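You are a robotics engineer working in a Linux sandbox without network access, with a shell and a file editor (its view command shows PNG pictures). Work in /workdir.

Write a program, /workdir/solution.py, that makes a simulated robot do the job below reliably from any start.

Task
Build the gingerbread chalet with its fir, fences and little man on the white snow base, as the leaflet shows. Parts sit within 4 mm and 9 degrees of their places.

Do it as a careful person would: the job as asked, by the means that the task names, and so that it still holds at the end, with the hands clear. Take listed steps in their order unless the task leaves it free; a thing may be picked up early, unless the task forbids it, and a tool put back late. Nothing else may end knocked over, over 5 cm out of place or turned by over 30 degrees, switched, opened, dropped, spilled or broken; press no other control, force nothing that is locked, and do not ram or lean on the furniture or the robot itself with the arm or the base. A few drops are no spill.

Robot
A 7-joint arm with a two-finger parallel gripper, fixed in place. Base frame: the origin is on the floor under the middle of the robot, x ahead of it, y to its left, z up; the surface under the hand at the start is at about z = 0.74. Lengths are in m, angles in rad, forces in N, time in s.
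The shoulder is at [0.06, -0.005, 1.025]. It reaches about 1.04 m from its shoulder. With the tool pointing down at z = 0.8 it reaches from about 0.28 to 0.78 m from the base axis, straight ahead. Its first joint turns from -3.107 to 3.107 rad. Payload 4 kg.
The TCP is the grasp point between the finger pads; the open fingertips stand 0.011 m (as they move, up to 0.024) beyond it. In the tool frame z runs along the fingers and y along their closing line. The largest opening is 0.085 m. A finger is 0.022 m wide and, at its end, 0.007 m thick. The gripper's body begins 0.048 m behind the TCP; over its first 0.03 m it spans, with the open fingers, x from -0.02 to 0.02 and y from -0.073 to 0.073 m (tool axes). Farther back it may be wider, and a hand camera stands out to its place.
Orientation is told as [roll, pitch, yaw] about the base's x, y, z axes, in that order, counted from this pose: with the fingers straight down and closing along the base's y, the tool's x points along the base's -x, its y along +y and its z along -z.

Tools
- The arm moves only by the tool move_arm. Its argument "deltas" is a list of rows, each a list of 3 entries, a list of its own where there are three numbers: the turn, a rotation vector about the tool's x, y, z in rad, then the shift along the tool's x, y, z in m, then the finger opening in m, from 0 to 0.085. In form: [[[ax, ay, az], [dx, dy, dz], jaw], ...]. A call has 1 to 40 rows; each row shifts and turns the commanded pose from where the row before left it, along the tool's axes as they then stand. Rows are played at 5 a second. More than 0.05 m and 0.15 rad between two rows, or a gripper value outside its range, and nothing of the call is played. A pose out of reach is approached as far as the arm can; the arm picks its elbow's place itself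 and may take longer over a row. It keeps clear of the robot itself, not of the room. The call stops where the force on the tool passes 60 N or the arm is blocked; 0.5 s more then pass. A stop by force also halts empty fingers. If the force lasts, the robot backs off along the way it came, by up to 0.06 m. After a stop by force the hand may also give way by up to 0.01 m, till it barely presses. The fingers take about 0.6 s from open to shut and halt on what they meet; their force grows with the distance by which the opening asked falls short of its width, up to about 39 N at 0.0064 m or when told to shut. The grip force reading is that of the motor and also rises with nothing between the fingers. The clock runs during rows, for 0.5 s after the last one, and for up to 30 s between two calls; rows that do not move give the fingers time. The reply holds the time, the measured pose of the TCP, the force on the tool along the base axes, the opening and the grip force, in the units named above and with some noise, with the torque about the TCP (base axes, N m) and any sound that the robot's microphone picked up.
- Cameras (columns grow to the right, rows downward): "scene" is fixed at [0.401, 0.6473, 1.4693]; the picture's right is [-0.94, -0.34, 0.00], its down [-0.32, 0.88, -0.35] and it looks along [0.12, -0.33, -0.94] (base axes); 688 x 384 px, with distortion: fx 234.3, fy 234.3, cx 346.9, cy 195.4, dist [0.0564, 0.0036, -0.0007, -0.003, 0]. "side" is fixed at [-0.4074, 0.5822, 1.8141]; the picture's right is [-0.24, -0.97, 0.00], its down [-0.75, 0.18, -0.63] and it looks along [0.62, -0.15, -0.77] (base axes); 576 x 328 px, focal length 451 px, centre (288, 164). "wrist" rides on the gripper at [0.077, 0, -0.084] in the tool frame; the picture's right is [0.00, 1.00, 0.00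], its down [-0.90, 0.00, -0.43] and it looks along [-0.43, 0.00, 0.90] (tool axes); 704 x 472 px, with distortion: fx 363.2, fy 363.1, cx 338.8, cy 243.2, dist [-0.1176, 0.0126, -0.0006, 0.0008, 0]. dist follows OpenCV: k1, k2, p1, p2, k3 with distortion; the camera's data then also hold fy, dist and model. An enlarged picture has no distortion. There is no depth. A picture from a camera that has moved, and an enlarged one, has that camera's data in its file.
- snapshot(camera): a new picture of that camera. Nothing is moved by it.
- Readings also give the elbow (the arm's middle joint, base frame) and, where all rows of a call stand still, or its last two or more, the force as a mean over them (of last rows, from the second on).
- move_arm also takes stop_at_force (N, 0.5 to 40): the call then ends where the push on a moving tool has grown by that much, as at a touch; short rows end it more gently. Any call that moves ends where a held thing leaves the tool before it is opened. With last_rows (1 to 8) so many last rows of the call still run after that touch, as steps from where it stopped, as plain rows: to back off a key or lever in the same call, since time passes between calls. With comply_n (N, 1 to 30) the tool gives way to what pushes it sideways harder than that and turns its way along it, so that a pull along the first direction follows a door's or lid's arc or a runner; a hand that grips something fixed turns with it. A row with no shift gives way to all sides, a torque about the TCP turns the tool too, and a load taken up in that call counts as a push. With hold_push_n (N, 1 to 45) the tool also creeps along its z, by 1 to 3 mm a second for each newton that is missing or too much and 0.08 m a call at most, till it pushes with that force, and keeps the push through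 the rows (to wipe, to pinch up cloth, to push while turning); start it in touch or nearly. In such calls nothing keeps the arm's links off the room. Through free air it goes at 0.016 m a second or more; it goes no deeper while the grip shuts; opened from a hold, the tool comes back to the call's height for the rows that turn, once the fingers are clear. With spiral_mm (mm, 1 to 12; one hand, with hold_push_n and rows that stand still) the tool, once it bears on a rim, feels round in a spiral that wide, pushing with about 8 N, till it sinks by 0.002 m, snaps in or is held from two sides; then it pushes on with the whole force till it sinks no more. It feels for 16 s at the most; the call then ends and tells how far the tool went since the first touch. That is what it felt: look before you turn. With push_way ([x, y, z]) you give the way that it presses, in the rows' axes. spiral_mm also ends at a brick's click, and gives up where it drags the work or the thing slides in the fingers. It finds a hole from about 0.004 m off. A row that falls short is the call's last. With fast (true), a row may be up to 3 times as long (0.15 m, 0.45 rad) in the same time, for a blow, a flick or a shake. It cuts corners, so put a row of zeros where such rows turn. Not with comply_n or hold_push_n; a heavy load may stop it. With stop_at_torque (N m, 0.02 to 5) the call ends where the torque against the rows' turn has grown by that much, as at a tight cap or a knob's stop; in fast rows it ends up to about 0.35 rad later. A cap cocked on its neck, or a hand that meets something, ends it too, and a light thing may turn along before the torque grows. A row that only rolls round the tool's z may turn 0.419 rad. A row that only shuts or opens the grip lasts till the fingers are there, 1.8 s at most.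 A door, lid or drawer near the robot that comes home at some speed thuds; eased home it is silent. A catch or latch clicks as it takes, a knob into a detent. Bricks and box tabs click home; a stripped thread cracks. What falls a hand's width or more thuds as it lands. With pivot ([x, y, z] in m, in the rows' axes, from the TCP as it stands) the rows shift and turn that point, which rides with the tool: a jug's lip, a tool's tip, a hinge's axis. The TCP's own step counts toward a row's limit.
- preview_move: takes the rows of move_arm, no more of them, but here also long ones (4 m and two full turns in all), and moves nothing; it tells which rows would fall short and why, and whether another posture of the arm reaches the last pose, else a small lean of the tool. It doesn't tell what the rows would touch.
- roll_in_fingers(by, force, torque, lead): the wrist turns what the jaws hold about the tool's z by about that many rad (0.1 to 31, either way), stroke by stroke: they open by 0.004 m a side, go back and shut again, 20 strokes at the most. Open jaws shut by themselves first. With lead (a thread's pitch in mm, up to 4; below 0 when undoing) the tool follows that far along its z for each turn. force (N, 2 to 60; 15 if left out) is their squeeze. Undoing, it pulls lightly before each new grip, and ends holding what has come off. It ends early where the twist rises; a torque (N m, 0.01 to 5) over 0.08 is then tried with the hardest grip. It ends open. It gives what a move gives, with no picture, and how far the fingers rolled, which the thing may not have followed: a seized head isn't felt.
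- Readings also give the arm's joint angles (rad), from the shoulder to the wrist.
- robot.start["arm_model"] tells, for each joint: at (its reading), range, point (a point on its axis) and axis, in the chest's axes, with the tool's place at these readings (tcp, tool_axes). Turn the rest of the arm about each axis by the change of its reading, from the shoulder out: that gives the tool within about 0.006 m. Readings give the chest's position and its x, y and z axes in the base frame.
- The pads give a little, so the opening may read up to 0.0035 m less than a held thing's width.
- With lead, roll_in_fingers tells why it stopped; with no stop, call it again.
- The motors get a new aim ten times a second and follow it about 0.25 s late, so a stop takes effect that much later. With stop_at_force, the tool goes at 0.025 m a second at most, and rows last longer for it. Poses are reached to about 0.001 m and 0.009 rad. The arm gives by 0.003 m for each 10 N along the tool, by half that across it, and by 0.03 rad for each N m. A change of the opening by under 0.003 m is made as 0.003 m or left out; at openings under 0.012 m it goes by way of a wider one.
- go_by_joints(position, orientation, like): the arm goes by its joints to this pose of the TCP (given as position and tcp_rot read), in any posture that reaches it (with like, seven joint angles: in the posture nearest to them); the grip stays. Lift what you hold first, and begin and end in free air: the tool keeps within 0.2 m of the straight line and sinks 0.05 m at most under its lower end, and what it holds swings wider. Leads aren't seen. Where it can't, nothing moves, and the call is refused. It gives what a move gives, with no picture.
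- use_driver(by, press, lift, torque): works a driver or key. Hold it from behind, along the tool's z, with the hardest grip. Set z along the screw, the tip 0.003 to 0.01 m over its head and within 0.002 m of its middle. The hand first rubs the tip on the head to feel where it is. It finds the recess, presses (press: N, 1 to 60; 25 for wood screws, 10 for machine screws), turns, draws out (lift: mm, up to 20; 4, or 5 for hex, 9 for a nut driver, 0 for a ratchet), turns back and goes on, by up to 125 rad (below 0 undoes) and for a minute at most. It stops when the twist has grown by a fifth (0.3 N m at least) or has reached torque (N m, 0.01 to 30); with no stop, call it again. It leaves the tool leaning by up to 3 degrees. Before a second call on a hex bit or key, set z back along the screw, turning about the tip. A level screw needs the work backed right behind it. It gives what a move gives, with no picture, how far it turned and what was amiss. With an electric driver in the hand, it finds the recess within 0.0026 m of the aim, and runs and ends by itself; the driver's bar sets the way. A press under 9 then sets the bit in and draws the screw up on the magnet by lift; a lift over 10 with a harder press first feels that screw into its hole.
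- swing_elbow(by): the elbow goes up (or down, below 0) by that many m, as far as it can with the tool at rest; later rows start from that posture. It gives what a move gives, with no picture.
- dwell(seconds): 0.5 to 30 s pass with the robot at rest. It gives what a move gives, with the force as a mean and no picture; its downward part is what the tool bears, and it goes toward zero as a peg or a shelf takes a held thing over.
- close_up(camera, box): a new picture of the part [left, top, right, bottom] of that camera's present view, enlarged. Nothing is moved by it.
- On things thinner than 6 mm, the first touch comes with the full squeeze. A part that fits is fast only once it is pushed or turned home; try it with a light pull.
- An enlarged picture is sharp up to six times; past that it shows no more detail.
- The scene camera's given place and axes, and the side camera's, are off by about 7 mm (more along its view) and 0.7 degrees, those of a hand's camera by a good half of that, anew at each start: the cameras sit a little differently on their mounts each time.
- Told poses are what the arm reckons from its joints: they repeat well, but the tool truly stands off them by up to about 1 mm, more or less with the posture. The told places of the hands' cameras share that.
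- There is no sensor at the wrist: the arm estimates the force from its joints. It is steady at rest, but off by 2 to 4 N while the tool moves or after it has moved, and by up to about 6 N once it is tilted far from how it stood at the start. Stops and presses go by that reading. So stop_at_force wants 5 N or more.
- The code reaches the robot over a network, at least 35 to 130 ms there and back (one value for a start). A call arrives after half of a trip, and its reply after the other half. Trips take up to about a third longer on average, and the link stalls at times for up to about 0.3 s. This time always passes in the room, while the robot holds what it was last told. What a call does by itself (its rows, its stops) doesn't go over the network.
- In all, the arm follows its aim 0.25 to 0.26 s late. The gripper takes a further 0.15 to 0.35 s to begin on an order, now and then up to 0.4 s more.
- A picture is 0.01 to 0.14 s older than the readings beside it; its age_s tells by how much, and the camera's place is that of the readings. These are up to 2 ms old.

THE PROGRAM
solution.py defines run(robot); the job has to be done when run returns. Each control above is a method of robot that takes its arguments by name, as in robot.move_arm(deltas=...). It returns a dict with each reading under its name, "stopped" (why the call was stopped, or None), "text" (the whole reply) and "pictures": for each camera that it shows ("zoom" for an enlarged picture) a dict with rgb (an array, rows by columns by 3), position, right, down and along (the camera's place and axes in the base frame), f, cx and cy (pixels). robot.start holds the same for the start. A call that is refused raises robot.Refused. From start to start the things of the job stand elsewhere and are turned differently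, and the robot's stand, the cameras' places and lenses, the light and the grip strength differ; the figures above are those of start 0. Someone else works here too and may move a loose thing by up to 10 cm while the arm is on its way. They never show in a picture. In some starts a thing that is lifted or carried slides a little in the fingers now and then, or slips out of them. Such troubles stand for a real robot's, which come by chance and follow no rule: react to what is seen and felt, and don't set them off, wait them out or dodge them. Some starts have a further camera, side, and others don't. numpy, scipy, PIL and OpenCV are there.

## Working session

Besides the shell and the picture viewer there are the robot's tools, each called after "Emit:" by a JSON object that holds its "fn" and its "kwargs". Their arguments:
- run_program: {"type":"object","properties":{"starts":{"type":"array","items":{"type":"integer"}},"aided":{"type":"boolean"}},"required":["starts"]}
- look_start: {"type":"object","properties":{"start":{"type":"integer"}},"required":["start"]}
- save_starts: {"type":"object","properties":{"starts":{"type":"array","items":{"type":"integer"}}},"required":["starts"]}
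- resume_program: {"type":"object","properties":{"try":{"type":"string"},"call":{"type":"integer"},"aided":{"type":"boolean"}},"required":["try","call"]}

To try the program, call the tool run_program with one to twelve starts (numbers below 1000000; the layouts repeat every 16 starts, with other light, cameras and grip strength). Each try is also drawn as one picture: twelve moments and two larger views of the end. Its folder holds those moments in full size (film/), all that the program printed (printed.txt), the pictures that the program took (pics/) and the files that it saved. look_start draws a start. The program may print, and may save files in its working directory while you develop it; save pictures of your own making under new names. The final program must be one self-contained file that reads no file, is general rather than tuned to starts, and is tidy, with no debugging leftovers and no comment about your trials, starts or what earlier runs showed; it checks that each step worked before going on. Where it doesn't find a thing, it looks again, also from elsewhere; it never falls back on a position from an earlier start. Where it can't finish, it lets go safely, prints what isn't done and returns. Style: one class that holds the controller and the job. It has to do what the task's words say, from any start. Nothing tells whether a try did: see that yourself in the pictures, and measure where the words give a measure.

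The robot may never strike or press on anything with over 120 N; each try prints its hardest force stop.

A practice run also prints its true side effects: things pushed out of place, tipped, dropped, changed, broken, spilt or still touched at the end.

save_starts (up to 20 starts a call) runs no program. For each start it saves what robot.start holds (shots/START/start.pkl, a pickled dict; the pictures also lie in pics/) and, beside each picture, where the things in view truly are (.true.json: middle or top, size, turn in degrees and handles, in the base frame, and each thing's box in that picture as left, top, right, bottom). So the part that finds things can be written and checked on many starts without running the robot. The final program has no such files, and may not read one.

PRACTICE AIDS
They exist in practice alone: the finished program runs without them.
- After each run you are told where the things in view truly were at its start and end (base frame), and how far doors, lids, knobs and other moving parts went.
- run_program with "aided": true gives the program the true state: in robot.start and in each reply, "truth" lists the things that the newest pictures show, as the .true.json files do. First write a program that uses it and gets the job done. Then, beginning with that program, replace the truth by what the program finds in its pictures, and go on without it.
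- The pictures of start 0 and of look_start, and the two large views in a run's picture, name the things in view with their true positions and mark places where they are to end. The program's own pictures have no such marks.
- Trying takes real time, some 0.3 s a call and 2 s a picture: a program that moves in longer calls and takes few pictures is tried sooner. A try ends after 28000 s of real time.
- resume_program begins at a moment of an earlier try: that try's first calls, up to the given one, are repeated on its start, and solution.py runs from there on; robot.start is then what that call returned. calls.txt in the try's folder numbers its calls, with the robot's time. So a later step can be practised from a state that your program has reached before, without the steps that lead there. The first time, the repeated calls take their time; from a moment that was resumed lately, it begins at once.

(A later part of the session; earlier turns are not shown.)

```bash
cd /workdir && cat src/a_geo.py
```

```text
"""Builds the gingerbread chalet on the snow base.

Every thing is modelled as a prism. The prisms' outlines are fitted to the edges in the wrist
camera's pictures, and the same prisms keep the hand clear of what stands around.
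Lengths are in mm, angles in rad, and poses are 4 x 4 matrices.
"""
from functools import lru_cache
from itertools import product
from types import SimpleNamespace as Record

import cv2
import numpy as np
from scipy.ndimage import gaussian_filter1d
from scipy.optimize import least_squares
from scipy.spatial.transform import Rotation


# ---------------------------------------------------------------------------------- geometry

def pose(at=(0, 0, 0), turn=(0, 0, 0)):
    """The pose with this origin and this rotation vector."""
    result = np.eye(4)
    result[:3, :3] = cv2.Rodrigues(np.array(turn, float))[0]
    result[:3, 3] = at
    return result


def frame(x, y, z, at=(0, 0, 0)):
    """The pose with these axes and this origin."""
    result = np.eye(4)
    result[:3] = np.column_stack([x, y, z, at])
    return result


def inverse(a):
    return frame(*a[:3, :3], at=-a[:3, 3] @ a[:3, :3])


def carry(a, points):
    """Points given in a pose's own axes, in the axes that the pose is given in."""
    return np.asarray(points) @ a[:3, :3].T + a[:3, 3]


def shifted(a, by):
    return pose(by) @ a


def difference(a, b):
    """The shift and the turn that lead from pose a to pose b, in a's axes."""
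    step = inverse(a) @ b
    return np.r_[step[:3, 3], Rotation.from_matrix(step[:3, :3]).as_rotvec()]


def between(a, b, share):
    """The pose that lies this share of the way from a to b."""
    step = difference(a, b) * share
    return a @ pose(step[:3], step[3:])


def unit(v):
    return v / (np.linalg.norm(v, axis=-1, keepdims=True) + 1e-12)


def dot(a, b):
    return (a * b).sum(-1)


def rectangle(width, height, x=0.0, y=0.0):
    return [(x + i * width / 2, y + j * height / 2) for i, j in ((-1, -1), (1, -1), (1, 1), (-1, 1))]


def arc(x, y, radius, first, last, count):
    angles = np.radians(np.linspace(first, last, count))
    return [(x + radius * np.cos(a), y + radius * np.sin(a)) for a in angles]


def mirrored(half):
    """A whole outline from its right half."""
    return list(half) + [(-x, y) for x, y in half[::-1] if x > 1e-6]


def prism(loops, low, high, bevel=0.0, spacing=2.0, marks=()):
    """An outline in x and y (the first loop, less the others), drawn out along z.

    It holds samples of its edges, each with its direction and the normals of its two faces, and samples of the
    round marks on its faces, each given by a point, a direction, a radius and a colour.
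    """
    loops = [np.array(loop, float) for loop in loops]
    starts, ends, samples = [], [], []
    for k, loop in enumerate(loops):
        depth = sum(cv2.pointPolygonTest(np.float32(other), tuple(loop[0]), False) > 0
                    for j, other in enumerate(loops) if j != k)
        if (cv2.contourArea(np.float32(loop), True) > 0) == bool(depth % 2):
            loop = loop[::-1]
        starts.append(loop)
        ends.append(np.roll(loop, -1, 0))
        sides = np.c_[ends[-1] - loop, np.zeros(len(loop))]
        normals = unit(np.cross(sides, (0, 0, 1)))
        for corner, side, normal, before in zip(loop, sides, normals, np.roll(normals, 1, 0)):
            edges = [((*corner, z), side, (0, 0, cap)) for z, cap in ((low, -1), (high, 1))]
            if np.cross(before, normal)[2] > 0:
                edges.append(((*corner, low), np.array([0, 0, high - low]), before))
            for start, along, other in edges:
                count = max(1, round(np.linalg.norm(along) / spacing))
                share = (np.arange(count)[:, None] + 0.5) / count
                facts = np.r_[unit(along), normal, other, k > 0 and other[2] == 1, np.zeros(4)]
                samples.append(np.c_[start + share * along, np.tile(facts, (count, 1))])
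    for (point, along, radius, colour), way in product(marks, (-1, 1)):
        samples.append(np.r_[point, np.multiply(along, way), np.zeros(7), radius, colour])
    starts, samples = np.vstack(starts), np.vstack(samples)
    corners = np.vstack([np.c_[starts, np.full(len(starts), z)] for z in (low, high)])
    return Record(loops=loops, starts=starts, sides=np.vstack(ends) - starts, bevel=bevel, corners=corners,
                  low=corners.min(0), high=corners.max(0), middle=(corners.min(0) + corners.max(0)) / 2,
                  points=samples[:, :3], along=samples[:, 3:6], faces=(samples[:, 6:9], samples[:, 9:12]),
                  hole_rim=samples[:, 12] > 0, radius=samples[:, 13], tone=samples[:, 14:] + 12,
                  cloud=np.vstack([samples[samples[:, 13] == 0, :3], corners]))


def covers(shape, points):
    """Which of the points lie within the prism's outline."""
    offset = points[:, None, :2] - shape.starts
    crossing = (offset[..., 1] < 0) != (offset[..., 1] < shape.sides[:, 1])
    left = offset[..., 0] * shape.sides[:, 1] < offset[..., 1] * shape.sides[:, 0]
    return (crossing & (left == (shape.sides[:, 1] > 0))).sum(1) % 2 == 1


def nearest(shape, points, limit):
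    """The least distance of the points from the prism (below 0 inside), up to the limit."""
    points = points[((points > shape.low - limit) & (points < shape.high + limit)).all(1)]
    if not len(points):
        return limit
    offset = points[:, None, :2] - shape.starts
    share = np.clip(dot(offset, shape.sides) / dot(shape.sides, shape.sides), 0, 1)
    across = np.linalg.norm(offset - share[..., None] * shape.sides, axis=2).min(1)
    across[covers(shape, points)] *= -1
    along = np.maximum(shape.low[2] - points[:, 2], points[:, 2] - shape.high[2])
    outside = np.hypot(np.maximum(across, 0), np.maximum(along, 0))
    return min(limit, (outside + np.minimum(np.maximum(across, along), 0)).min())


def clearance(movers, others, limit=12.0):
    """The least distance between two groups of bodies, up to the limit."""
    for bodies, targets in ((movers, others), (others, movers)):
        cloud = np.vstack([carry(body.pose, body.shape.cloud) for body in bodies])
        corners = np.vstack([carry(body.pose, body.shape.corners) for body in targets])
        cloud = cloud[((cloud > corners.min(0) - limit) & (cloud < corners.max(0) + limit)).all(1)]
        for body in targets:
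            limit = nearest(body.shape, carry(inverse(body.pose), cloud), limit)
            if limit <= 0:
                return limit
    return limit


def first_hits(bodies, eye, rays):
    """For each ray from the eye, the number of the first body that it meets (or -1), and how far off."""
    which, distance = np.full(len(rays), -1), np.full(len(rays), np.inf)
    for k, body in enumerate(bodies):
        shape, origin = body.shape, carry(inverse(body.pose), eye)
        local = rays @ body.pose[:3, :3] + 1e-9
        bounds = np.stack([(shape.low - origin) / local, (shape.high - origin) / local])
        enter, leave = bounds.min(0), bounds.max(0)
        near = np.flatnonzero((enter.max(1) < leave.min(1)) & (leave.min(1) > 0))
        if not len(near):
            continue
        way, enter, leave = local[near], enter[near, 2], leave[near, 2]
        offset = shape.starts - origin[:2]
        slant = way[:, :1] * shape.sides[:, 1] - way[:, 1:2] * shape.sides[:, 0] + 1e-12
        far = (offset[:, 0] * shape.sides[:, 1] - offset[:, 1] * shape.sides[:, 0]) / slant
        share = (offset[:, 0] * way[:, 1:2] - offset[:, 1] * way[:, :1]) / slant
        met = (share >= 0) & (share <= 1) & (far > np.maximum(enter, 0)[:, None]) & (far < leave[:, None])
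        far = np.where(met, far, np.inf).min(1)
        far = np.where((enter > 0) & covers(shape, origin + enter[:, None] * way), enter, far)
        nearer = far < distance[near]
        which[near[nearer]], distance[near[nearer]] = k, far[nearer]
    return which, distance


def project(view, points):
    """Pixel coordinates of points in a camera's view."""
    local = carry(inverse(view.pose), points)
    flat = local[..., :2] / np.maximum(local[..., 2:], 1.0)
    radius = np.minimum(dot(flat, flat), 4.0)[..., None]
    return view.centre + view.focal * flat * (1 + view.bend[0] * radius + view.bend[1] * radius ** 2)


def in_picture(view, pixels, margin=1):
    return ((pixels >= margin) & (pixels <= view.size - 1 - margin)).all(-1)


def tint(rgb):
    """Colours as two ratios and a brightness; shade changes the ratios but little."""
    red, green, blue = np.log(np.maximum(rgb, 0) + 12.0).reshape(-1, 3).T
    return np.c_[red - green, green - blue, 0.25 * green]


def sample(image, pixels):
    return cv2.remap(image, pixels.astype(np.float32), None, cv2.INTER_LINEAR, borderMode=cv2.BORDER_REPLICATE)


# ----------------------------------------------------------------------------------- the kit
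# A flat part's own axes: x across it, y up from the middle of its foot, z out of its front.
# The base's and the board's axes: z up from the middle of the top, the front towards -y.

UP = np.array([0.0, 0.0, 1.0])
UPRIGHT = pose(turn=(np.pi / 2, 0, 0))
ABOUT_FACE = pose(turn=(0, np.pi, 0))
TABLE_HEIGHT, BOARD_THICKNESS, BASE_THICKNESS, SLOT_DEPTH, RAIL_HEIGHT = 740.0, 12.0, 26.0, 12.0, 8.0
GABLE_HEIGHT, FIR_HEIGHT, ROOF_WIDTH, CANDY_RADIUS = 107.0, 76.0, 78.0, 6.5

COLOURS = dict(ginger=(140, 78, 42), man=(160, 114, 58), board=(165, 135, 100), rail=(150, 116, 82),
               cream=(160, 146, 122), green=(72, 110, 55), chocolate=(48, 34, 26), candy=(160, 100, 106),
               snow=(183, 185, 189), slot=(30, 45, 65), marble=(172, 170, 168))

FIR_SIDE = [(15, 0), (15, 16), (30.6, 16), (19, 37), (25.5, 37), (14.1, 58), (19.6, 58)]
PICKETS = [corner for x in (21, 7) for corner in
           ((x + 5.4, 30.3), (x + 5.4, 35.8), (x, 41.3), (x - 5.4, 35.8), (x - 5.4, 30.3))]
OUTLINES = dict(
    gable=[mirrored([(45, 0), (45, 62), (30, 77), (35.3, 82), (36.8, 87), (29.3, 94), (24.6, 92.6),
                     (19.4, 87.6), (0, GABLE_HEIGHT)])],
    wall=[rectangle(68, 58, y=29)],
    door=[mirrored([(14, 0)] + arc(0, 40, 14, 0, 90, 7))],
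    roof=[rectangle(116, ROOF_WIDTH, y=39), rectangle(13, 19, -40, 43), rectangle(13, 19, 40, 43)],
    lower_fir=[mirrored(FIR_SIDE + [(10.2, FIR_HEIGHT), (4.4, FIR_HEIGHT), (4.4, 43)])],
    upper_fir=[mirrored([(4.4, 44), (4.4, 0)] + FIR_SIDE + [(0, 94)])],
    fence=[mirrored([(28, 0), (28, 30.3)] + PICKETS)],
    man=[mirrored([(15, 0), (15, 16), (17, 19), (9.6, 37.7), (10.3, 42.2), (21, 39.3), (24, 42.4), (23, 47)]
                  + arc(0, 60.5, 10.3, -56, 90, 7))],
)
RED, YELLOW, LIME, BROWN, WHITE = (165, 35, 40), (185, 160, 70), (130, 140, 82), (105, 62, 36), COLOURS["snow"]
BAUBLES = [((side * x, y, face * 4.6), UP, 2.2, colour) for side, face in product((-1, 1), repeat=2)
           for x, y, colour in ((17.7, 23, RED), (14.3, 42.5, YELLOW), (10.2, 62, WHITE))]
ICING = ([((side * 10.4, y), (0, 1, 0), 0.8, WHITE) for side in (-1, 1) for y in range(16, 40, 4)]
         + [((10.3 * x, 40 + 10.3 * y), (-y, x, 0), 0.8, WHITE) for x, y in arc(0, 0, 1, 10, 170, 9)]
         + [((0, 34.3), (x, y, 0), 2.75, YELLOW) for x, y in arc(0, 0, 1, 0, 135, 4)])
SWEETS = [((side * x, y, 4.3), along, 3.2, colour) for side in (-1, 1) for along in np.eye(3)[:2]
          for x, y, colour in ((48, 69, RED), (48, 27, RED), (16, 69, LIME), (16, 27, LIME),
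                               (8, 49, YELLOW), (24, 49, YELLOW))]
STRIPES = [((x, y, z), (0, 1, 0) if y > 15 else (1, 0, 0), 0.55, BROWN)
           for x, y, z in product((-14, 0, 14), (14.2, 18, 23, 28), (-4.3, 4.3))]
MARKS = dict(door=[((*point, z), *rest) for point, *rest in ICING for z in (-4.3, 4.3)],
             roof=SWEETS, lower_fir=BAUBLES, upper_fir=BAUBLES, fence=STRIPES)
SHAPES = {kind: prism(loops, -half, half, 1.5, marks=MARKS.get(kind, ())) for kind, loops in OUTLINES.items()
          for half in [5 if kind in ("gable", "wall") else 4]}
SHAPES["candy"] = prism([arc(0, 0, CANDY_RADIUS, 0, 337.5, 16)], -55, 55, spacing=4)

CROSS = [(78 + x, 35 + y) for x, y in mirrored([(4.4, -15.4), (4.4, -4.4), (15.4, -4.4), (15.4, 4.4),
                                                (4.4, 4.4), (4.4, 15.4)])]
BASE_RIM = [corner for k, (x, y) in enumerate(((1, 1), (-1, 1), (-1, -1), (1, -1)))
            for corner in arc(100 * x, 70 * y, 20, 90 * k, 90 * k + 90, 5)]
BASE = prism([BASE_RIM, rectangle(90.8, 90.8, -30, 30), rectangle(69.2, 69.2, -30, 30), CROSS,
              rectangle(28.8, 8.8, -30, -23.5), rectangle(56.8, 8.8, -78, -70), rectangle(56.8, 8.8, 18, -70),
              rectangle(30.8, 8.8, 78, -50)], -BASE_THICKNESS, 0, bevel=1.5)
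SLOT_FLOOR = prism([rectangle(220, 156)], -SLOT_DEPTH, -0.3, spacing=30)
BOARD = prism([rectangle(778, 299)], -BOARD_THICKNESS, 0, bevel=1.5, spacing=8)
TABLE = prism([rectangle(3000, 3000)], TABLE_HEIGHT - 50, TABLE_HEIGHT, spacing=3000)
LEAFLET_ROOM = prism([[(152, -12), (700, -12), (700, 268), (264, 268)]], -400, 330, spacing=10)
SIDEWAYS = frame((0, 1, 0), (0, 0, 1), (1, 0, 0))


def in_slot(x, y, heading=0.0):
    """The place of a part that stands in one of the base's slots."""
    return pose((x, y, -SLOT_DEPTH), (0, 0, heading)) @ UPRIGHT


def on_slope(heading):
    """The place of a roof that hangs on the gables' pegs."""
    ridge = pose((-30, 30, GABLE_HEIGHT - SLOT_DEPTH), (0, 0, heading))
    return ridge @ pose(turn=(np.pi / 4, 0, 0)) @ pose((0, -ROOF_WIDTH - 1, 4))


ON_RIDGE = pose((-30, 30, GABLE_HEIGHT - SLOT_DEPTH + 7.5)) @ UPRIGHT

# The leaflet's steps: the kind of part, its colour, its stands on the board, its places on the base.
STEPS = (
    ("gable", "ginger", ((-200, 40), (-200, 95)), (in_slot(-30, 70), in_slot(-30, -10))),
    ("wall", "ginger", ((-200, -15), (-200, -70)), (in_slot(-70, 30, -np.pi / 2), in_slot(10, 30, np.pi / 2))),
    ("door", "chocolate", ((300, 70),), (in_slot(-30, -23.5),)),
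    ("roof", "ginger", ((-320, 20), (-320, 80)), (on_slope(-np.pi / 2), on_slope(np.pi / 2))),
    ("candy", "candy", ((-320, -50),), (ON_RIDGE,)),
    ("lower_fir", "green", ((185, 40),), (in_slot(78, 35),)),
    ("upper_fir", "green", ((185, 95),), (in_slot(78, 35, np.pi / 2),)),
    ("fence", "cream", ((300, -40), (300, 15)), (in_slot(-78, -70), in_slot(18, -70))),
    ("man", "man", ((185, -45),), (in_slot(78, -50),)),
)
TWO_FACED = ("gable", "wall", "candy", "lower_fir", "upper_fir")
RESTS_ON = dict(roof="gable", candy="roof", upper_fir="lower_fir")

# Grips by the faces: a cost, the spot (x, y) between the pads, how far past it the fingertips may reach.
FACE_GRIPS = dict(
    gable=((0, (0, 80), (18, 12)), (2, (-33, 52), (10, 4)), (2, (33, 52), (10, 4))),
    wall=((0, (0, 44), (16, 10)), (2, (-22, 44), (10, 4)), (2, (22, 44), (10, 4))),
    roof=((0, (0, 50), (10, 0)),),
    lower_fir=((0, (0, 54), (16, 10, 4)),),
    upper_fir=((0, (0, 84), (5, 3)), (0.3, (-18, 50), (12, 4)), (0.3, (18, 50), (12, 4))),
    fence=((0, (0, 30), (10, 7, 4)),),
    man=((0, (0, 48), (14, 8)),),
)
# Grips by the side edges: a cost, the spot (y, z), the width there, how far past it the fingertips may reach.
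EDGE_GRIPS = dict(
    door=((0, (34, 4), 28, (10, 6, 3)), (0.2, (34, 7), 28, (10, 6, 3))),
    fence=((0.3, (29, 0), 56, (9, 6, 3)),),
)
# Grips by the side edges of a part that lies flat: the spot (y) and the width there.
FLAT_GRIPS = dict(gable=(87, 73.0), wall=(31, 68), door=(29, 28), lower_fir=(37.5, 50.0), upper_fir=(37.5, 50.0),
                  fence=(22, 56), man=(43, 47.5))
# How far a held part may be off in the fingers (across, down, turned): once picked, and from look to look.
FIRST_PLAY, PLAY = (1.2, 0.7, 0.015), (0.25, 1.5, 0.025)
CHART_STEP = 4  # pixels
BACK_OFF, HOVER, TAKING_ROOM, LEAVING_ROOM, SLIGHT_SWAY = 55.0, 20.0, 14.0, 9.0, 1.5


def gate(height, corner=(0, 0, 0), tilt=0.0, lean=0.0, faces=(1, -1), beside=0.0, room=1.2, depth=6.0):
    """A tight spot on a part's way down, met at this height over its seat and left behind at this depth.

    The part may be tilted in its plane and leant towards the given faces, so that a corner dips in with some room;
    it is then drawn against the walls and set upright. It is kept beside its line by the given distance.
    """
    return Record(height=height, corner=np.array(corner, float), tilt=tilt, lean=lean, faces=faces, beside=beside,
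                  room=room, depth=depth)


def spot_at(seat, stance=np.eye(4), gates=(), risk=0.0, place=None, drop=0.0):
    """Where a part can be: a seat (y leads out of it), the part's stance in the seat's axes, the gates on the way in.

    A spot on the base has its place in the base's axes. The drop tells how far over its seat the part is let go,
    the sway how far the first gate has been seen to stand aside.
    """
    return Record(seat=seat, stance=stance, gates=gates, risk=risk, place=place, drop=drop, sway=0.0)


GATES = dict(
    gable=[gate(SLOT_DEPTH, (45, 0, 5), 0.04, 0.26)],
    wall=[gate(88), gate(72), gate(SLOT_DEPTH, (0, 0, 5), lean=0.26)],
    door=[gate(SLOT_DEPTH, (14, 0, 4), 0.16, 0.3, faces=(1,))],
    roof=[gate(11.5, beside=-1.2)],
    candy=[],
    lower_fir=[gate(SLOT_DEPTH, (15, 0, 4), 0.11, 0.3)],
    upper_fir=[gate(FIR_HEIGHT, beside=3, depth=9), gate(43, beside=3), gate(32, depth=7), gate(SLOT_DEPTH)],
    fence=[gate(SLOT_DEPTH, (28, 0, 4), 0.08, 0.3)],
    man=[gate(SLOT_DEPTH, (15, 0, 4), 0.11, 0.3)],
)
# The stages of a corner's way through a gate: its depth, its shift to the end wall and (as a share of the room) to
# the face wall, the shares of tilt and lean. The wall to which the fingers don't give way is sought last.
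DIP = [(-3, 0, 0, 0, 0), (-3, -2.2, -1, 1, 1), (1.4, -2.2, -1, 1, 1)]
END_FIRST = [(1.4, 0.85, -1, 1, 1), (1.6, 0.6, -1, 0, 1), (1.6, 0.5, 0.5, 0, 1), (3.0, 0.5, 0.35, 0, 0)]
FACE_FIRST = [(1.6, -2.2, 0.5, 1, 1), (3.0, -2.2, 0.35, 1, 0), (3.0, 0.5, 0.2, 1, 0), (3.5, 0.7, 0, 0, 0)]


# ---------------------------------------------------------------------------------- the hand

TOOL_DOWN = np.diag([-1.0, 1.0, -1.0])
WIDEST, PAD_LENGTH = 85.0, 37.5
LENGTHWISE = frame((1, 0, 0), (0, 0, 1), (0, -1, 0))
HAND_BODY = (
    (prism([mirrored([(20, -48), (40, -80), (40, -93)])], -20, 20, spacing=4), SIDEWAYS),
    (prism([arc(0, 0, 40, 0, 330, 12)], -250, -92, spacing=8), np.eye(4)),
    (prism([arc(0, 0, 52, 0, 315, 8)], -360, -250, spacing=12), np.eye(4)),
    (prism([[(35, -128), (35, -115), (62, -100), (58, -90), (88, -76), (100, -104)]], -15, 15, spacing=4),
     LENGTHWISE),
    (prism([rectangle(47, 100, x=58.5)], -172, -132, spacing=6), np.eye(4)),
    (prism([rectangle(23, 32, x=-43.5)], -126, -80, spacing=4), np.eye(4)),
)


def fingertip(gap):
    """How far the fingertips stand beyond the TCP at this opening."""
    return np.sqrt(57.1 ** 2 - (gap / 2 - 4.9) ** 2) - 32


def pad_corner(tilt):
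    """How much lower than the middle of its tip a pad reaches when it is tilted in its plane."""
    return max(7.5 * abs(np.sin(tilt)), 11 * abs(np.sin(tilt)) - 3.5 * np.cos(tilt))


@lru_cache(maxsize=None)
def finger_shapes(gap):
    """The pads, the fingers' backs and their linkages at this opening, with their poses in the tool's axes."""
    half, tip, shut = gap / 2, fingertip(gap), 1 - gap / WIDEST
    out, back = 62 - 7 * shut, -88 + 26 * shut
    pad = prism([mirrored([(7.5, tip), (11, tip - 3.5), (11, tip - PAD_LENGTH)])], half, half + 7)
    finger = prism([[(half + 7, tip - 6), (half + 13, tip - 10), (half + 14, tip - 38), (half + 7, tip - 38)]], -8, 8)
    linkage = prism([[(half + 1.5, tip - 39), (half + 14, tip - 37), (half + 30, tip - 43), (half + 34, tip - 52),
                      (out + 8, back), (out, back - 9), (8, -90), (8, -72)]], -20, 20, spacing=3)
    return [(shape, pose(turn=(0, 0, turn)) @ axes) for turn in (0, np.pi)
            for shape, axes in ((pad, LENGTHWISE), (finger, SIDEWAYS), (linkage, SIDEWAYS))]


def solid(shape, where, colour=None):
    """A body: a prism at a pose."""
    return Record(shape=shape, pose=where, colour=colour)


def hand(tool, gap, whole=True):
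    """The hand's bodies at this pose and opening; only the fingers and the palm unless whole."""
    shapes = finger_shapes(int(round(gap))) + list(HAND_BODY if whole else HAND_BODY[:1])
    return [solid(shape, tool @ where) for shape, where in shapes]
```

```bash
cd /workdir && sed -n 1,330p src/b_cls.py
```

```text
# ----------------------------------------------------------------------------------- the job

class ChaletBuilder:
    """Looks, plans and moves: takes the parts from their stands and builds the chalet."""

    def __init__(self, robot):
        self.robot = robot
        self.read(robot.start)
        self.aim, self.jaw = self.tool, min(self.gap, WIDEST)
        self.wrist = self.view_of(robot.start["pictures"]["wrist"])
        self.mount = inverse(self.tool) @ self.wrist.pose
        model, chest = robot.start["arm_model"], 1000 * np.array(robot.start["chest position"])
        self.arm = Record(rest=np.array(model["at"]), limits=np.array(model["range"]),
                          points=1000 * np.array(model["point"]) + chest, axes=unit(np.array(model["axis"])),
                          tool=frame(*model["tool_axes"], at=1000 * np.array(model["tcp"]) + chest))
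        self.table = solid(TABLE, np.eye(4), "marble")
        self.board = self.base = self.held = None
        self.adrift, self.base_moved, self.balance = True, False, np.ones(3)
        self.rails, self.parts = [], []
        self.random = np.random.default_rng(0)

    # ------------------------------------------------------------------------------ the arm

    def read(self, reply):
        """Takes over the readings of a reply."""
        turn = Rotation.from_euler("xyz", reply["tcp_rot"]).as_matrix() @ TOOL_DOWN
        self.tool = frame(*turn.T, at=1000 * np.array(reply["position"]))
        self.gap, self.squeeze = 1000 * reply["finger_gap"], reply["finger_force"]
        self.joints = np.array(reply["joint angles"])
        self.stopped = reply.get("stopped")

    def chain(self, joints):
        """The tool's pose and each joint's point and axis at these joint angles."""
        arm, total, points, axes = self.arm, np.eye(4), [], []
        for point, axis, angle in zip(arm.points, arm.axes, joints - arm.rest):
            points.append(carry(total, point))
            axes.append(total[:3, :3] @ axis)
            step = pose(turn=axis * angle)
            step[:3, 3] = point - step[:3, :3] @ point
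            total = total @ step
        return total @ arm.tool, np.array(points), np.array(axes)

    def posture(self, tool):
        """Joint angles, elbow up, that reach this pose with some room to spare, or None."""
        wrist = tool[:3, 3] - 310 * tool[:3, 2] - self.arm.points[1]
        if np.linalg.norm(wrist) > 733:
            return None
        bearing, heading = np.arctan2(wrist[1], wrist[0]), np.arctan2(-tool[0, 1], tool[1, 1])
        joints = np.array([bearing, 0.6, 0, 1.3, 0, 1.2, (heading - bearing) % (2 * np.pi) - np.pi])
        free = [0, 1, 3, 4, 5, 6]
        for _ in range(30):
            now, points, axes = self.chain(joints)
            error = np.r_[tool[:3, 3] - now[:3, 3], 300 * now[:3, :3] @ difference(now, tool)[3:]]
            if np.linalg.norm(error) < 0.3:
                joints[6] = (joints[6] + np.pi) % (2 * np.pi) - np.pi
                room = np.minimum(joints - self.arm.limits[:, 0], self.arm.limits[:, 1] - joints)
                return joints if room.min() > 0.08 and joints[5] > 0.15 else None
            slope = np.r_[np.cross(axes, now[:3, 3] - points).T, 300 * axes.T][:, free]
            step = slope.T @ np.linalg.solve(slope @ slope.T + 10 * np.eye(6), error)
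            joints[free] += step * min(1, 0.5 / abs(step).max())
        return None

    def follow(self, path, jaw=None, step=35.0, rest=0, **options):
        """Moves through the poses in straight lines. Tells whether it got to the end without a stop."""
        self.jaw = self.jaw if jaw is None else min(jaw, WIDEST)
        rows = []
        for target in path:
            start, whole = self.aim, difference(self.aim, target)
            count = int(max(np.linalg.norm(whole[:3]) / step, np.linalg.norm(whole[3:]) / 0.13)) + 1
            for k in range(count):
                ahead = between(start, target, (k + 1) / count)
                change, self.aim = difference(self.aim, ahead), ahead
                rows.append([change[3:].tolist(), (change[:3] / 1000).tolist(), self.jaw / 1000])
        rows += [[[0, 0, 0], [0, 0, 0], self.jaw / 1000]] * rest
        for first in range(0, len(rows), 40):
            try:
                self.read(self.robot.move_arm(deltas=rows[first:first + 40], **options))
            except self.robot.Refused:
                self.stopped = "refused"
            if self.stopped:
                break
        miss = difference(self.aim, self.tool)
        arrived = not self.stopped and np.linalg.norm(miss[:3]) < 4 and np.linalg.norm(miss[3:]) < 0.03
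        if not arrived:
            self.aim, self.adrift = self.tool, True
        return arrived

    def set_jaw(self, jaw):
        self.follow([], jaw, rest=1)

    def settle(self, target, within):
        """Corrects the aim at a pose while the tool reads farther off it than allowed."""
        for _ in range(4):
            miss = self.tool[:3, 3] - target[:3, 3]
            if np.abs(miss).max() <= within:
                break
            self.aim = shifted(self.aim, 0.7 * miss)
            if not self.follow([target]):
                return False
        return True

    def load(self, tool, gap=None):
        """The bodies that move with the tool at this pose."""
        bodies = hand(tool, self.gap if gap is None else gap)
        if self.held:
            bodies.append(solid(self.held.shape, tool @ inverse(self.held.grip)))
        return bodies

    def aloft(self, tool, height):
        """The pose over this one at which all of the load is above the height, drawn in till it is in reach."""
        lowest = min(carry(body.pose, body.shape.corners)[:, 2].min() for body in self.load(tool, 0))
        tool = shifted(tool, UP * max(0.0, height - lowest))
        inward = unit((self.arm.points[1] - tool[:3, 3]) * (1, 1, 0))
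        for pull in range(0, 120, 10):
            joints = self.posture(shifted(tool, inward * pull))
            if joints is not None:
                return shifted(tool, inward * pull), joints
        return tool, None

    def travel(self, target, jaw=None):
        """Goes to a pose: straight if it is near and the way is free, else from above. Tells whether it got there."""
        near, things = difference(self.aim, target), self.obstacles()
        if np.linalg.norm(near[:3]) < 150 and np.linalg.norm(near[3:]) < 0.4 and not self.adrift:
            gaps = (self.gap, self.gap if jaw is None else jaw)
            if all(clearance(self.load(between(self.aim, target, share), gap), things) > 8
                   for share in np.linspace(0.1, 1, 7) for gap in gaps):
                return self.follow([target], jaw)
        return self.cross(target, jaw) and self.follow([target], step=25, stop_at_force=25)

    def cross(self, target, jaw=None):
        """Goes over the top of all things to a pose above the target. Tells whether it got there."""
        things = self.obstacles()
        top = max([TABLE_HEIGHT + 120] + [carry(part.pose, part.shape.corners)[:, 2].max()
                                           for part in self.parts if part is not self.held])
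        for extra in (25, 50, 80, 120, 170):
            (start, first), (end, last) = self.aloft(self.aim, top + extra), self.aloft(target, top + extra)
            if last is None:
                return False
            first = self.joints.copy() if first is None else first
            first[6] += 2 * np.pi * round((self.joints[6] - first[6]) / (2 * np.pi))
            count = int(np.abs(last - first).max() / 0.12) + 2
            arch = [self.chain(first + (last - first) * k / count)[0] for k in range(1, count)]
            if all(clearance(self.load(tool), things, 20) >= 15 for tool in arch[::2]):
                break
        if not self.follow([start], step=25):
            return False
        if self.adrift:
            self.straighten(start, first)
        if not self.follow(arch + [end], jaw) and self.stopped:
            return False
        self.straighten(end, last if self.adrift else self.joints)
        return not self.adrift

    def straighten(self, tool, joints):
        """Takes up a pose in the posture nearest to these joint angles, or else to the present ones.

        The aim is then known exactly again.
        """
        angles = Rotation.from_matrix(tool[:3, :3] @ TOOL_DOWN).as_euler("xyz")
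        for like in (joints, self.joints):
            try:
                self.read(self.robot.go_by_joints(position=(tool[:3, 3] / 1000).tolist(),
                                                  orientation=angles.tolist(), like=like.tolist()))
            except self.robot.Refused:
                continue
            self.aim, self.adrift = (self.tool, True) if self.stopped else (tool, False)
            return

    def withdraw(self):
        """Takes the open hand well above everything."""
        self.follow([self.aloft(self.aim, TABLE_HEIGHT + 280)[0]], step=25)
        self.set_jaw(WIDEST)

    # ---------------------------------------------------------------------------- the scene

    def scene(self):
        """All bodies that a camera may see, as far as they are known."""
        bodies = [self.table] + [body for body in (self.board, self.base) if body] + self.rails
        if self.base:
            bodies.append(solid(SLOT_FLOOR, self.base.pose, "slot"))
        return bodies + [part for part in self.parts if not part.lost]

    def obstacles(self, without=None):
        """All that the hand and its load must keep clear of."""
        bodies = [body for body in self.scene() if body is not without and body is not self.held]
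        return bodies + ([solid(LEAFLET_ROOM, self.board.pose @ SIDEWAYS)] if self.board else [])

    def over_ground(self, body, poses):
        """How high a body would hover over the table, the board or the base at each of these poses."""
        corners = body.shape.corners @ poses[..., :3, :3].swapaxes(-1, -2) + poses[..., None, :3, 3]
        ground = np.full(corners.shape[:-1], TABLE_HEIGHT)
        for slab in (self.board, self.base):
            if slab is not body:
                over = (abs(carry(inverse(slab.pose), corners)) < slab.shape.high)[..., :2].all(-1)
                ground[over] = slab.pose[2, 3]
        return (corners[..., 2] - ground).min(-1)

    def relocate(self, body, where):
        """Gives a body a new pose; the parts built on the base go with it."""
        if body is self.base:
            motion = where @ inverse(body.pose)
            for part in self.parts:
                if part.place is not None:
                    part.pose = motion @ part.pose
        body.pose = where

    def lay_out(self):
        """Expects each part in its stand on the board."""
        self.rails, self.parts = [], []
        for kind, colour, stands, _ in STEPS:
            shape = SHAPES[kind]
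            for x, y in stands:
                stand = self.board.pose @ pose((x, y, 0))
                if kind == "candy":
                    cradle = prism([rectangle(10, 24)], 0, 12, spacing=5)
                    self.rails += [solid(cradle, stand @ pose((side, 0, 0)), "rail") for side in (-35, 35)]
                    stand = stand @ pose((0, 0, 14.5), (0, 0, np.pi / 2))
                else:
                    foot = 2 * shape.corners[shape.corners[:, 1] < 1, 0].max()
                    rail = prism([rectangle(min(foot, 104), 8)], 0, RAIL_HEIGHT, spacing=5)
                    self.rails += [solid(rail, stand @ pose((0, side * (shape.high[2] + 4.5), 0)), "rail")
                                   for side in (-1, 1)]
                self.parts.append(Record(kind=kind, shape=shape, colour=colour, stand=stand @ UPRIGHT,
                                         pose=stand @ UPRIGHT, grip=None, support=0, place=None, lost=False))

    # -------------------------------------------------------------------------------- seeing

    @staticmethod
    def view_of(picture, where=None):
        """A picture with its camera's data, at the told pose or at the one given."""
        if where is None:
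            where = frame(picture["right"], picture["down"], picture["along"], 1000 * np.array(picture["position"]))
            where[:3, :3] = Rotation.from_matrix(where[:3, :3]).as_matrix()
        rgb = np.asarray(picture["rgb"], np.float32)
        return Record(pose=where, focal=picture["f"], centre=np.array([picture["cx"], picture["cy"]]) - 0.5,
                      bend=picture.get("dist", (0, 0)), size=np.array(rgb.shape[1::-1]), hand=[],
                      light=cv2.GaussianBlur(rgb, (0, 0), 0.7) + 12)

    def look(self, points=None):
        """A picture from the wrist camera, enlarged to these points."""
        self.wrist.pose = self.tool @ self.mount
        low, high = np.zeros(2), self.wrist.size - 1.0
        if points is not None:
            pixels = project(self.wrist, points)
            half = np.maximum(np.ptp(np.clip(pixels, low, high), axis=0) / 2 + 10, high / 10)
            middle = (np.clip(pixels, low, high).min(0) + np.clip(pixels, low, high).max(0)) / 2
            low, high = np.maximum(middle - half, low), np.minimum(middle + half, high)
        reply = self.robot.close_up(camera="wrist", box=[int(v) for v in (*low, *high)])
        view = self.view_of(reply["pictures"]["zoom"], self.wrist.pose)
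        view.tool, view.hand = self.tool, hand(self.tool, self.gap, whole=False)
        return view

    def outline(self, body, view):
        """The points of a body's outline that a view shows, each with the step in colour to be expected there.

        Of a held part, which is seen edge on, the corners within the outline count as well.
        """
        shape, turn, eye, held = body.shape, body.pose[:3, :3], view.pose[:3, 3], body is self.held
        points = carry(body.pose, shape.points)
        rays = unit(points - eye)
        side, cap = (normals @ turn.T for normals in shape.faces)
        border = np.where(shape.hole_rim, dot(cap, rays) < 0, dot(side, rays) * dot(cap, rays) < 0)
        mark = shape.radius > 0
        corner = (shape.along[:, 2] > 0.5) & (dot(side, cap) < 0.8) & ~mark & held
        crease = corner & (dot(side, rays) < 0)
        along = shape.along @ turn.T
        outward = np.cross(along, rays)
        mark &= (shape.radius < 1) | (abs(unit(outward) @ turn[:, 2]) < 0.8)
        index = np.flatnonzero((border | crease | mark) & in_picture(view, project(view, points), 6)
                               & (np.linalg.norm(outward, axis=1) > 0.2))
        points, along, outward, side, cap, rim, border, corner, mark = (
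            each[index] for each in (points, along, unit(outward), side, cap, shape.hole_rim, border, corner, mark))
        outward[dot(outward, side + cap * ~rim[:, None]) < 0] *= -1
        points += outward * shape.radius[index, None]
        depth = np.linalg.norm(points - eye, axis=1)

        others = [other for other in self.scene() if other is not body]
        bodies = [body] + others + view.hand
        probes = unit(np.vstack([points + outward * by for by in (-0.8, 0.05, 1.0)]) - eye)
        which, far = (found.reshape(3, -1) for found in first_hits(bodies, eye, probes))
        behind = which[2]
        if held:  # it may stand higher in a slot than is thought, and show more
            sunk = [solid(other.shape, shifted(other.pose, -4.5 * UP)) for other in others]
            which, far = (found.reshape(3, -1) for found in first_hits([body] + sunk + view.hand, eye, probes))
        colours = np.array([other.colour or body.colour for other in bodies])
        tones = np.array([COLOURS[colour] for colour in colours]) + 12.0
        own = np.where(mark[:, None], shape.tone[index], tones[0])
        contrast = 2 * (own - tones[behind]) / (own + tones[behind])
        weights = contrast - np.where(mark & (behind == 0), 0.5, 0.93)[:, None] * contrast.mean(1, keepdims=True)
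        keep = ((which[0] == 0) | mark) & (far[1] > depth - 1) & (corner | contrast.any(1))
        keep &= (far[2] > depth - 1) | (corner | mark) & (which[2] == 0)
        if body.colour == "cream":  # it takes on the colour of its surroundings, so any edge may be its own
            weights[~mark] = 0
        elif body.colour == "candy":  # all that its red and white share is that they are no more green than blue
            weights = np.outer(contrast[:, 2] - contrast[:, 1], (0, -1, 1))
        elif body.colour == "chocolate":  # its dark outline is lost over a slot and against the gable
            keep &= mark | (colours[behind] != "ginger") & (not held or (keep & mark).sum() < 20)
        rounding = np.clip(dot(outward, side + cap) / (1 + dot(side, cap)) - 1, 0, 0.38)
        inset = shape.bevel * rounding * (border & ~rim) - (body.trim[index] if held else 0)
        expected = (dot(weights, contrast) * np.where(mark, 0.65, 1))[keep]
        return Record(index=index[keep], points=(points - outward * inset[:, None])[keep], along=along[keep],
                      outward=outward[keep], depth=depth[keep], weights=weights[keep], expected=expected,
                      trust=np.clip(expected / 0.4, 0.4, 1))

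    def edges(self, body, view, reach):
        """A body's outline in a view, and how well the picture's edges beside each of its points suit it."""
        edges = self.outline(body, view)
        if not len(edges.points):
            return None
        blur = max(1.2 * np.median(edges.depth) / view.focal, reach / 14, 0.12)
        offsets, pitch = np.linspace(-reach - 3 * blur, reach + 3 * blur, 121, retstep=True)
        line = edges.points[:, None] + offsets[:, None] * edges.outward[:, None]
        light = sum(sample(view.light, project(view, line + by * edges.along[:, None])) for by in (-0.6, 0, 0.6))
        width = blur / pitch
        sides = np.clip(np.arange(121) + np.rint([[-2.5 * width], [2.5 * width]]).astype(int), 0, 120)
        inner, outer = gaussian_filter1d(light, width / 2, axis=1)[:, sides].swapaxes(0, 1)
        change = -5.8 * width * gaussian_filter1d(light, width, axis=1, order=1) / (inner + outer)
        plain = np.linalg.norm(change - 0.6 * change.mean(2, keepdims=True), axis=2) / 0.17
        if body.colour == "cream":  # what is on the inner side of its edges is warmer than snow or a slot
            plain *= inner @ (self.balance * (1, 0, -1.04)) > 0
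        expected = np.maximum(edges.expected, 0.03)[:, None]
        edges.strength = strength = np.where(expected > 0.03, dot(change, edges.weights[:, None]) / expected, plain)
        before, after = np.roll(strength, 1, 1), np.roll(strength, -1, 1)
        peaks = (strength > 0.25) & (strength >= before) & (strength > after)
        bend = np.where(peaks, 2 * strength - before - after, 1.0)
        edges.offsets = offsets + peaks * (after - before) / (2 * bend) * pitch
        edges.peaks = peaks * np.minimum(strength / 0.6, 1)
        edges.pitch, edges.blur = np.full((len(line), 1), pitch), np.full((len(line), 1), blur)
        return edges
```

```bash
cd /workdir && sed -n 330,600p src/b_cls.py
```

```text
    @staticmethod
    def nearest_edges(edges, expected, slack):
        """For each point of an outline, the offset and the merit of the edge that suits an expected offset best."""
        merit = edges.peaks * np.exp(-0.5 * ((edges.offsets - expected) / slack) ** 2)
        best = np.arange(len(merit)), merit.argmax(1)
        return edges.offsets[best], merit[best]

    def scatter(self, shape, count):
        """Points at random within a shape."""
        points = self.random.uniform(shape.low, shape.high, (4 * count, 3))
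        return points[covers(shape, points)][:count]

    def filled(self, body, views):
        """How much of where the views should show a body has its colour, and not that of what lies behind it."""
        points, votes = carry(body.pose, self.scatter(body.shape, 300)), []
        for view in views:
            others = [other for other in self.scene() if other is not body]
            eye, pixels = view.pose[:3, 3], project(view, points)
            rays, tints = unit(points - eye), tint([COLOURS[other.colour] for other in others + [body]])
            tints *= (0, 1, 0) if body.colour == "candy" else 1
            behind = tints[first_hits(others, eye, rays)[0]]
            seen = tint(sample(view.light, pixels[None])[0] * self.balance - 12)
            keep = (first_hits([body] + others + view.hand, eye, rays)[0] == 0) & in_picture(view, pixels)
            keep &= np.linalg.norm(behind - tints[-1], axis=1) > 0.25
            votes += list(dot(seen - (behind + tints[-1]) / 2, tints[-1] - behind)[keep] > 0)
        return np.mean(votes) if len(votes) > 25 else 1.0

    def fit(self, body, views, spread, reach, pivot=(0, 0, 0)):
        """Moves a body till its outline lies on the views' edges; gives the share of the outline that does.

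        The spread tells how far off it may be along and about its own axes, the reach how far its edges may be.
        """
        spread, expected, support = np.maximum(spread, 1e-5), body.pose @ pose(pivot), 0.0
        for stage, span in enumerate([reach] + [span for span in (4.0, 2.0, 1.2) if span < reach]):
            found = [edges for edges in (self.edges(body, view, span) for view in views) if edges]
            if sum(len(edges.points) for edges in found) < 8:
                return 0.0
            edges = Record(**{name: np.concatenate([vars(e)[name] for e in found]) for name in vars(found[0])})
            axes = body.pose @ pose(pivot)
            outward, arms = edges.outward @ axes[:3, :3], carry(inverse(axes), edges.points)
            slope, telling = (np.c_[way, np.cross(arms, way)] for way in (outward, outward * (abs(outward) > 0.3)))
            trusted = telling.T * edges.trust
            leverage = dot(trusted.T @ np.linalg.inv(trusted @ telling + np.diag(0.3 / spread ** 2)), telling)
            say = np.clip(leverage, 1e-4, 0.15)
            drift, step = difference(expected, axes), np.zeros(6)
            if stage == 0:
                step = spread * self.best_guess(edges.strength, slope * spread / edges.pitch, say)
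            for slack in np.geomspace(span / 4, max(span / 10, 0.15), 6):
                slack = np.maximum(slack, 0.7 * edges.blur)
                offsets, merit = self.nearest_edges(edges, (slope @ step)[:, None], slack)
                weighted = trusted * merit / np.maximum(0.3, 1.4 * edges.blur[:, 0]) ** 2
                step = np.linalg.solve(weighted @ slope + np.diag(spread ** -2.0),
                                       weighted @ offsets - drift / spread ** 2)
            self.relocate(body, axes @ pose(step[:3], step[3:]) @ inverse(pose(pivot)))
            close = abs(edges.offsets - (slope @ step)[:, None]) < np.maximum(0.45, 1.2 * edges.blur)
            support = np.average((close * edges.peaks).any(1), weights=say)
        return support

    def best_guess(self, strength, slope, say):
        """Tries motions at random and gives the one that puts the outline's points on the strongest edges."""
        merit, best = gaussian_filter1d(np.clip(strength, 0, 0.8), 2.0, axis=1), np.zeros(6)
        for kept in (0.0, 0.4, 0.6, 0.7):
            guesses = self.random.normal(size=(1500, 6)) * self.random.uniform(0.2, 1.4, (1500, 1))
            guesses = np.vstack([best, np.where(self.random.random(guesses.shape) < kept, best, guesses)])
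            columns = np.clip(np.rint(60 + guesses @ slope.T).astype(int), 0, 120)
            best = guesses[np.argmax(merit[np.arange(len(slope)), columns] @ say / say.sum()
                                     - 0.007 * dot(guesses, guesses))]
        return best

    def likeness(self, body, view):
        """A coarse chart of where a view shows a body's colour and nothing known has it, and the points it shows."""
        pixels = np.dstack(np.meshgrid(*(np.arange(0, size, CHART_STEP) for size in view.size)))
        local = np.c_[((pixels - view.centre) / view.focal).reshape(-1, 2), np.ones(pixels[..., 0].size)]
        eye, rays = view.pose[:3, 3], unit(local @ view.pose[:3, :3].T)
        others = [other for other in self.obstacles(body) if other.shape is not SLOT_FLOOR] + view.hand
        which, far = first_hits(others, eye, rays)
        image = np.uint8(np.clip(view.light[::CHART_STEP, ::CHART_STEP] * self.balance - 12, 0, 255))
        radius = max(body.shape.high - body.shape.low) * view.focal / np.median(far) / CHART_STEP
        seen, around = tint(image), tint(cv2.medianBlur(image, 2 * int(min(1.3 * radius, 100)) + 1))
        own = tint([RED, WHITE] if body.colour == "candy" else COLOURS[body.colour])
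        unlike, chart = np.linalg.norm(seen[:, None] - own, axis=2).min(1), np.zeros(len(rays), np.float32)
        for k, other in enumerate(others):
            here = which == k
            if other.colour and here.any():
                usual = np.median(seen[here], axis=0) if here.mean() > 0.1 else tint(COLOURS[other.colour])
                strange = np.minimum(*(np.linalg.norm(seen[here] - each, axis=1) for each in (usual, around[here])))
                chart[here] = np.clip((np.minimum(strange, 0.4) - unlike[here]) / 0.2, -1, 1)
        points = eye + rays * np.minimum(far, 3000)[:, None]
        return chart.reshape(pixels.shape[:2]), points.reshape(*pixels.shape[:2], 3)

    def blotches(self, body, views, way):
        """Points on and round the board at which the views show a body's colour: plain ones near a way come first."""
        found = []
        for view in views:
            chart, points = self.likeness(body, view)
            offsets = carry(inverse(self.board.pose), points)
            on_table = (offsets[..., 1] > -175) & (abs(offsets) < (500, 250, 200)).all(2)
            merit = cv2.GaussianBlur(np.maximum(chart, 0) * on_table, (0, 0), 2.5)
            peaks = (merit == cv2.dilate(merit, np.ones((15, 15)))) & (merit > 0.05)
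            for strength, point in zip(merit[peaks], points[peaks]):
                aside = np.linalg.norm((way - point)[:, :2], axis=1).min()
                found.append((strength / (1 + (aside / 70) ** 2), point))
        return [point for _, point in sorted(found, key=lambda each: -each[0])]

    def likely_poses(self, body, views, seeds, spread):
        """Moves each seed pose till the body would cover what has its colour in the views. The best come first."""
        shape, charts = body.shape, [self.likeness(body, view)[0] for view in views]
        points, size = self.scatter(shape, 120) - shape.middle, shape.high - shape.low
        seeds = np.array(seeds) @ pose(shape.middle)
        for scale in np.geomspace(1, 0.07, 36):
            steps = self.random.normal(size=(30, 6)) * (self.random.random((30, 6)) < 0.6) * spread * scale
            moved = seeds[:, None] @ np.array([np.eye(4)] + [pose(step[:3], step[3:]) for step in steps])
            turns, places = moved[..., :3, :3], moved[..., :3, 3]
            height = self.over_ground(body, moved @ pose(-shape.middle))
            places[..., 2] += np.clip(height, 0, RAIL_HEIGHT) - height
            cloud, merit = points @ turns.swapaxes(-1, -2) + places[..., None, :], 0.0
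            for view, chart in zip(views, charts):
                sight = np.einsum("...ji,...j->...i", turns, places - view.pose[:3, 3])
                area = abs(sight) @ (1 / size) / np.linalg.norm(sight, axis=-1) ** 3
                votes = sample(chart, project(view, cloud).reshape(-1, len(points), 2) / CHART_STEP)
                merit = merit + area * votes.mean(1).reshape(area.shape)
            seeds = moved[np.arange(len(seeds)), merit.argmax(1)]
        return seeds[np.argsort(-merit.max(1))] @ pose(-shape.middle)

    @staticmethod
    def from_above(view, image, height, corner, size, cell):
        """An image of a view as a map of the level plane at this height, and where the map is in the view."""
        x, y = np.meshgrid(corner[0] + cell * np.arange(size[0]), corner[1] + cell * np.arange(size[1]))
        points = np.dstack([x, y, np.full(x.shape, height)])
        pixels = project(view, points)
        return sample(image, pixels), in_picture(view, pixels) & (carry(inverse(view.pose), points)[..., 2] > 50)

    @staticmethod
    def match(chart, corner, cell, layers, headings):
        """The best place and heading on a map for a pattern of weighted outlines: (merit, x, y, heading)."""
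        radius = int(max(np.hypot(*np.vstack(loops).T).max() for loops, _ in layers) / cell) + 2
        best = (-np.inf,)
        for heading in headings:
            pattern = np.zeros((2 * radius + 1,) * 2, np.float32)
            for loops, weight in layers:
                mask = np.zeros(pattern.shape, np.uint8)
                turned = [np.array(loop) @ pose(turn=(0, 0, heading))[:2, :2].T for loop in loops]
                cv2.fillPoly(mask, [np.int32(16 * (loop / cell + radius)) for loop in turned], 255, cv2.LINE_AA, 4)
                pattern += weight * (mask / mask.sum(dtype=np.float32))
            merit = cv2.filter2D(np.float32(chart), -1, pattern, borderType=cv2.BORDER_CONSTANT)
            _, top, _, (column, row) = cv2.minMaxLoc(merit)
            best = max(best, (top, corner[0] + cell * column, corner[1] + cell * row, heading))
        return best

    def spot_base(self, view):
        """Where a view shows the base's pattern of dark slots in white: (merit, pose)."""
        corner, cell, height = (100, -700), 4.0, TABLE_HEIGHT + BOARD_THICKNESS + BASE_THICKNESS
        red, seen = self.from_above(view, np.log(view.light[..., 0]), height, corner, (225, 375), cell)
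        around = cv2.morphologyEx(red, cv2.MORPH_CLOSE, np.ones((7, 7), np.uint8))
        chart = np.clip(around - red, 0, 1) * seen
        merit, x, y, heading = self.match(chart, corner, cell, ((BASE.loops[1:], 1), (BASE.loops, -2)),
                                          np.radians(np.arange(0, 360, 4)))
        return merit, pose((x, y, height), (0, 0, heading))

    def spot_board(self, views):
        """Where the views show the tan board round the base, its back away from the robot."""
        corner, cell, total, count = self.base.pose[:2, 3] - 600, 4.0, 0, 1e-6
        height = self.base.pose[2, 3] - BASE_THICKNESS
        for view in views:
            tan = np.log(view.light[..., 0] / view.light[..., 2])
            white = np.median(sample(tan, project(view, carry(self.base.pose, SLOT_FLOOR.points))[None]))
            chart, seen = self.from_above(view, np.clip((tan - white) / 0.15 - 1.5, -1, 1), height,
                                          corner, (300, 300), cell)
            total, count = total + chart * seen, count + seen
        rims = [rectangle(780 + grow, 300 + grow) for grow in (-60, 0, 50)]
        _, x, y, heading = self.match(total / count, corner, cell, ((rims[:2], 1), (rims[1:], -1)),
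                                      np.radians(np.arange(0, 180, 1.0)))
        if np.dot((x, y), (-np.sin(heading), np.cos(heading))) < 0:
            heading += np.pi
        return pose((x, y, height), (0, 0, heading))

    def vantage(self, point, distance, heading=0.0, lean=0.0):
        """A free tool pose from which the camera looks at a point, or None.

        The heading counts from the camera's being on the hand's far side, the lean from looking straight down.
        """
        bearing = np.arctan2(point[1], point[0])
        for turn, further in product((0, 0.4, -0.4, 0.8, -0.8, 1.3, -1.3), (0, 50)):
            camera = pose(point, (0, 0, bearing + heading + turn + np.pi / 2)) @ pose(turn=(np.pi + lean, 0, 0))
            tool = camera @ pose((0, 0, -distance - further), (0, 0, np.pi)) @ inverse(self.mount)
            if self.posture(tool) is not None and clearance(self.load(tool, WIDEST), self.obstacles(), 20) >= 20:
                return tool
        return None

    def look_at(self, point, distance, heading=0.0, lean=0.0, points=None):
        """Goes to where the camera sees a point and takes a picture; None where it can't get there."""
        tool = self.vantage(point, distance, heading, lean)
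        if tool is None or not self.travel(tool, None if self.held else WIDEST):
            return None
        return self.look(points)

    def survey(self):
        """Finds the base and the board, and how the wrist camera sits on its mount. Tells whether it did."""
        views = [self.view_of(picture) for picture in self.robot.start["pictures"].values()]
        spotted = sorted((self.spot_base(view) for view in views), key=lambda found: -found[0])
        points = [where[:3, 3] for _, where in spotted]
        points += [np.array([x, y, points[0][2]]) for x, y in arc(0, 0, 520, -50, 50, 3)]
        self.withdraw()
        for point in points:
            view = self.look_at(point, 420)
            if view:
                self.base = solid(BASE, self.spot_base(view)[1], "snow")
                if self.fit(self.base, [view], (5, 5, 9, 0.004, 0.004, 0.04), 14) > 0.5:
                    break
        else:
            return False
        snow = project(view, carry(self.base.pose, SLOT_FLOOR.points))
        self.balance = (np.array(COLOURS["snow"]) + 12) / np.median(sample(view.light, snow[None])[0], axis=0)
        views = [view, views[0]]
        self.board = solid(BOARD, self.spot_board(views), "board")
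        self.lay_out()
        self.calibrate()
        for heading, lean in ((0, 0), (1.4, 0.25), (-1.4, 0.25)):
            self.board.pose = self.spot_board(views)
            ends = [self.look_at(carry(self.board.pose, (x, -10, 0)), 340, heading, lean) for x in (250, -250)]
            ends = [view for view in ends if view]
            found = self.fit(self.board, ends, (8, 8, 0.3, 0, 0, 0.02), 25) > 0.4
            self.lay_out()
            if found:
                return True
            views += ends
        return False

    def find_base(self):
        """Finds the base after it has been moved. Tells whether it did."""
        before = self.base.pose
        seeds = [shifted(before, (x, y, 0)) for x, y in product((-60, 0, 60), repeat=2)]
        for heading, lean in ((0, 0), (1.4, 0.25), (-1.4, 0.25)):
            view = self.look_at(before[:3, 3], 400, heading, lean)
            if view:
                self.relocate(self.base, self.likely_poses(self.base, [view], seeds, (25, 25, 0, 0, 0, 0.15))[0])
                if self.fit(self.base, [view], (5, 5, 0.3, 0, 0, 0.04), 14) > 0.5:
                    self.base_moved = False
                    return True
                self.relocate(self.base, before)
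        return False

    def calibrate(self):
        """Sees the base from several sides and finds the camera's mount that makes the views agree."""
        sights = []
        for heading, lean in ((-1.5, -0.1), (-1.5, 0.55), (0, 0.55), (0, -0.1), (1.5, -0.1), (1.5, 0.55)):
            view = self.look_at(self.base.pose[:3, 3], 235, heading, lean, carry(self.base.pose, BASE.corners))
            if view and self.fit(self.base, [view], (7, 7, 5, 0.01, 0.01, 0.015), 16) > 0.5:
                sights.append((view.tool, inverse(view.pose) @ self.base.pose))
        mount, base = self.mount, self.base.pose
        heading = np.arctan2(base[1, 0], base[0, 0])

        def poses(x):
            return mount @ pose(x[:3], x[3:6] / 200), pose(base[:3, 3] + x[6:9], (0, 0, heading + x[9] / 200))

        def misses(x):
            camera, where = poses(x)
            return np.concatenate([difference(where, tool @ camera @ seen) * (1, 1, 1, 150, 150, 150)
                                   for tool, seen in sights] + [x[:3] / 12, x[3:6] / 5, x[6:] / 100])

        self.mount, self.base.pose = poses(least_squares(misses, np.zeros(10), loss="soft_l1", f_scale=0.6).x)
```

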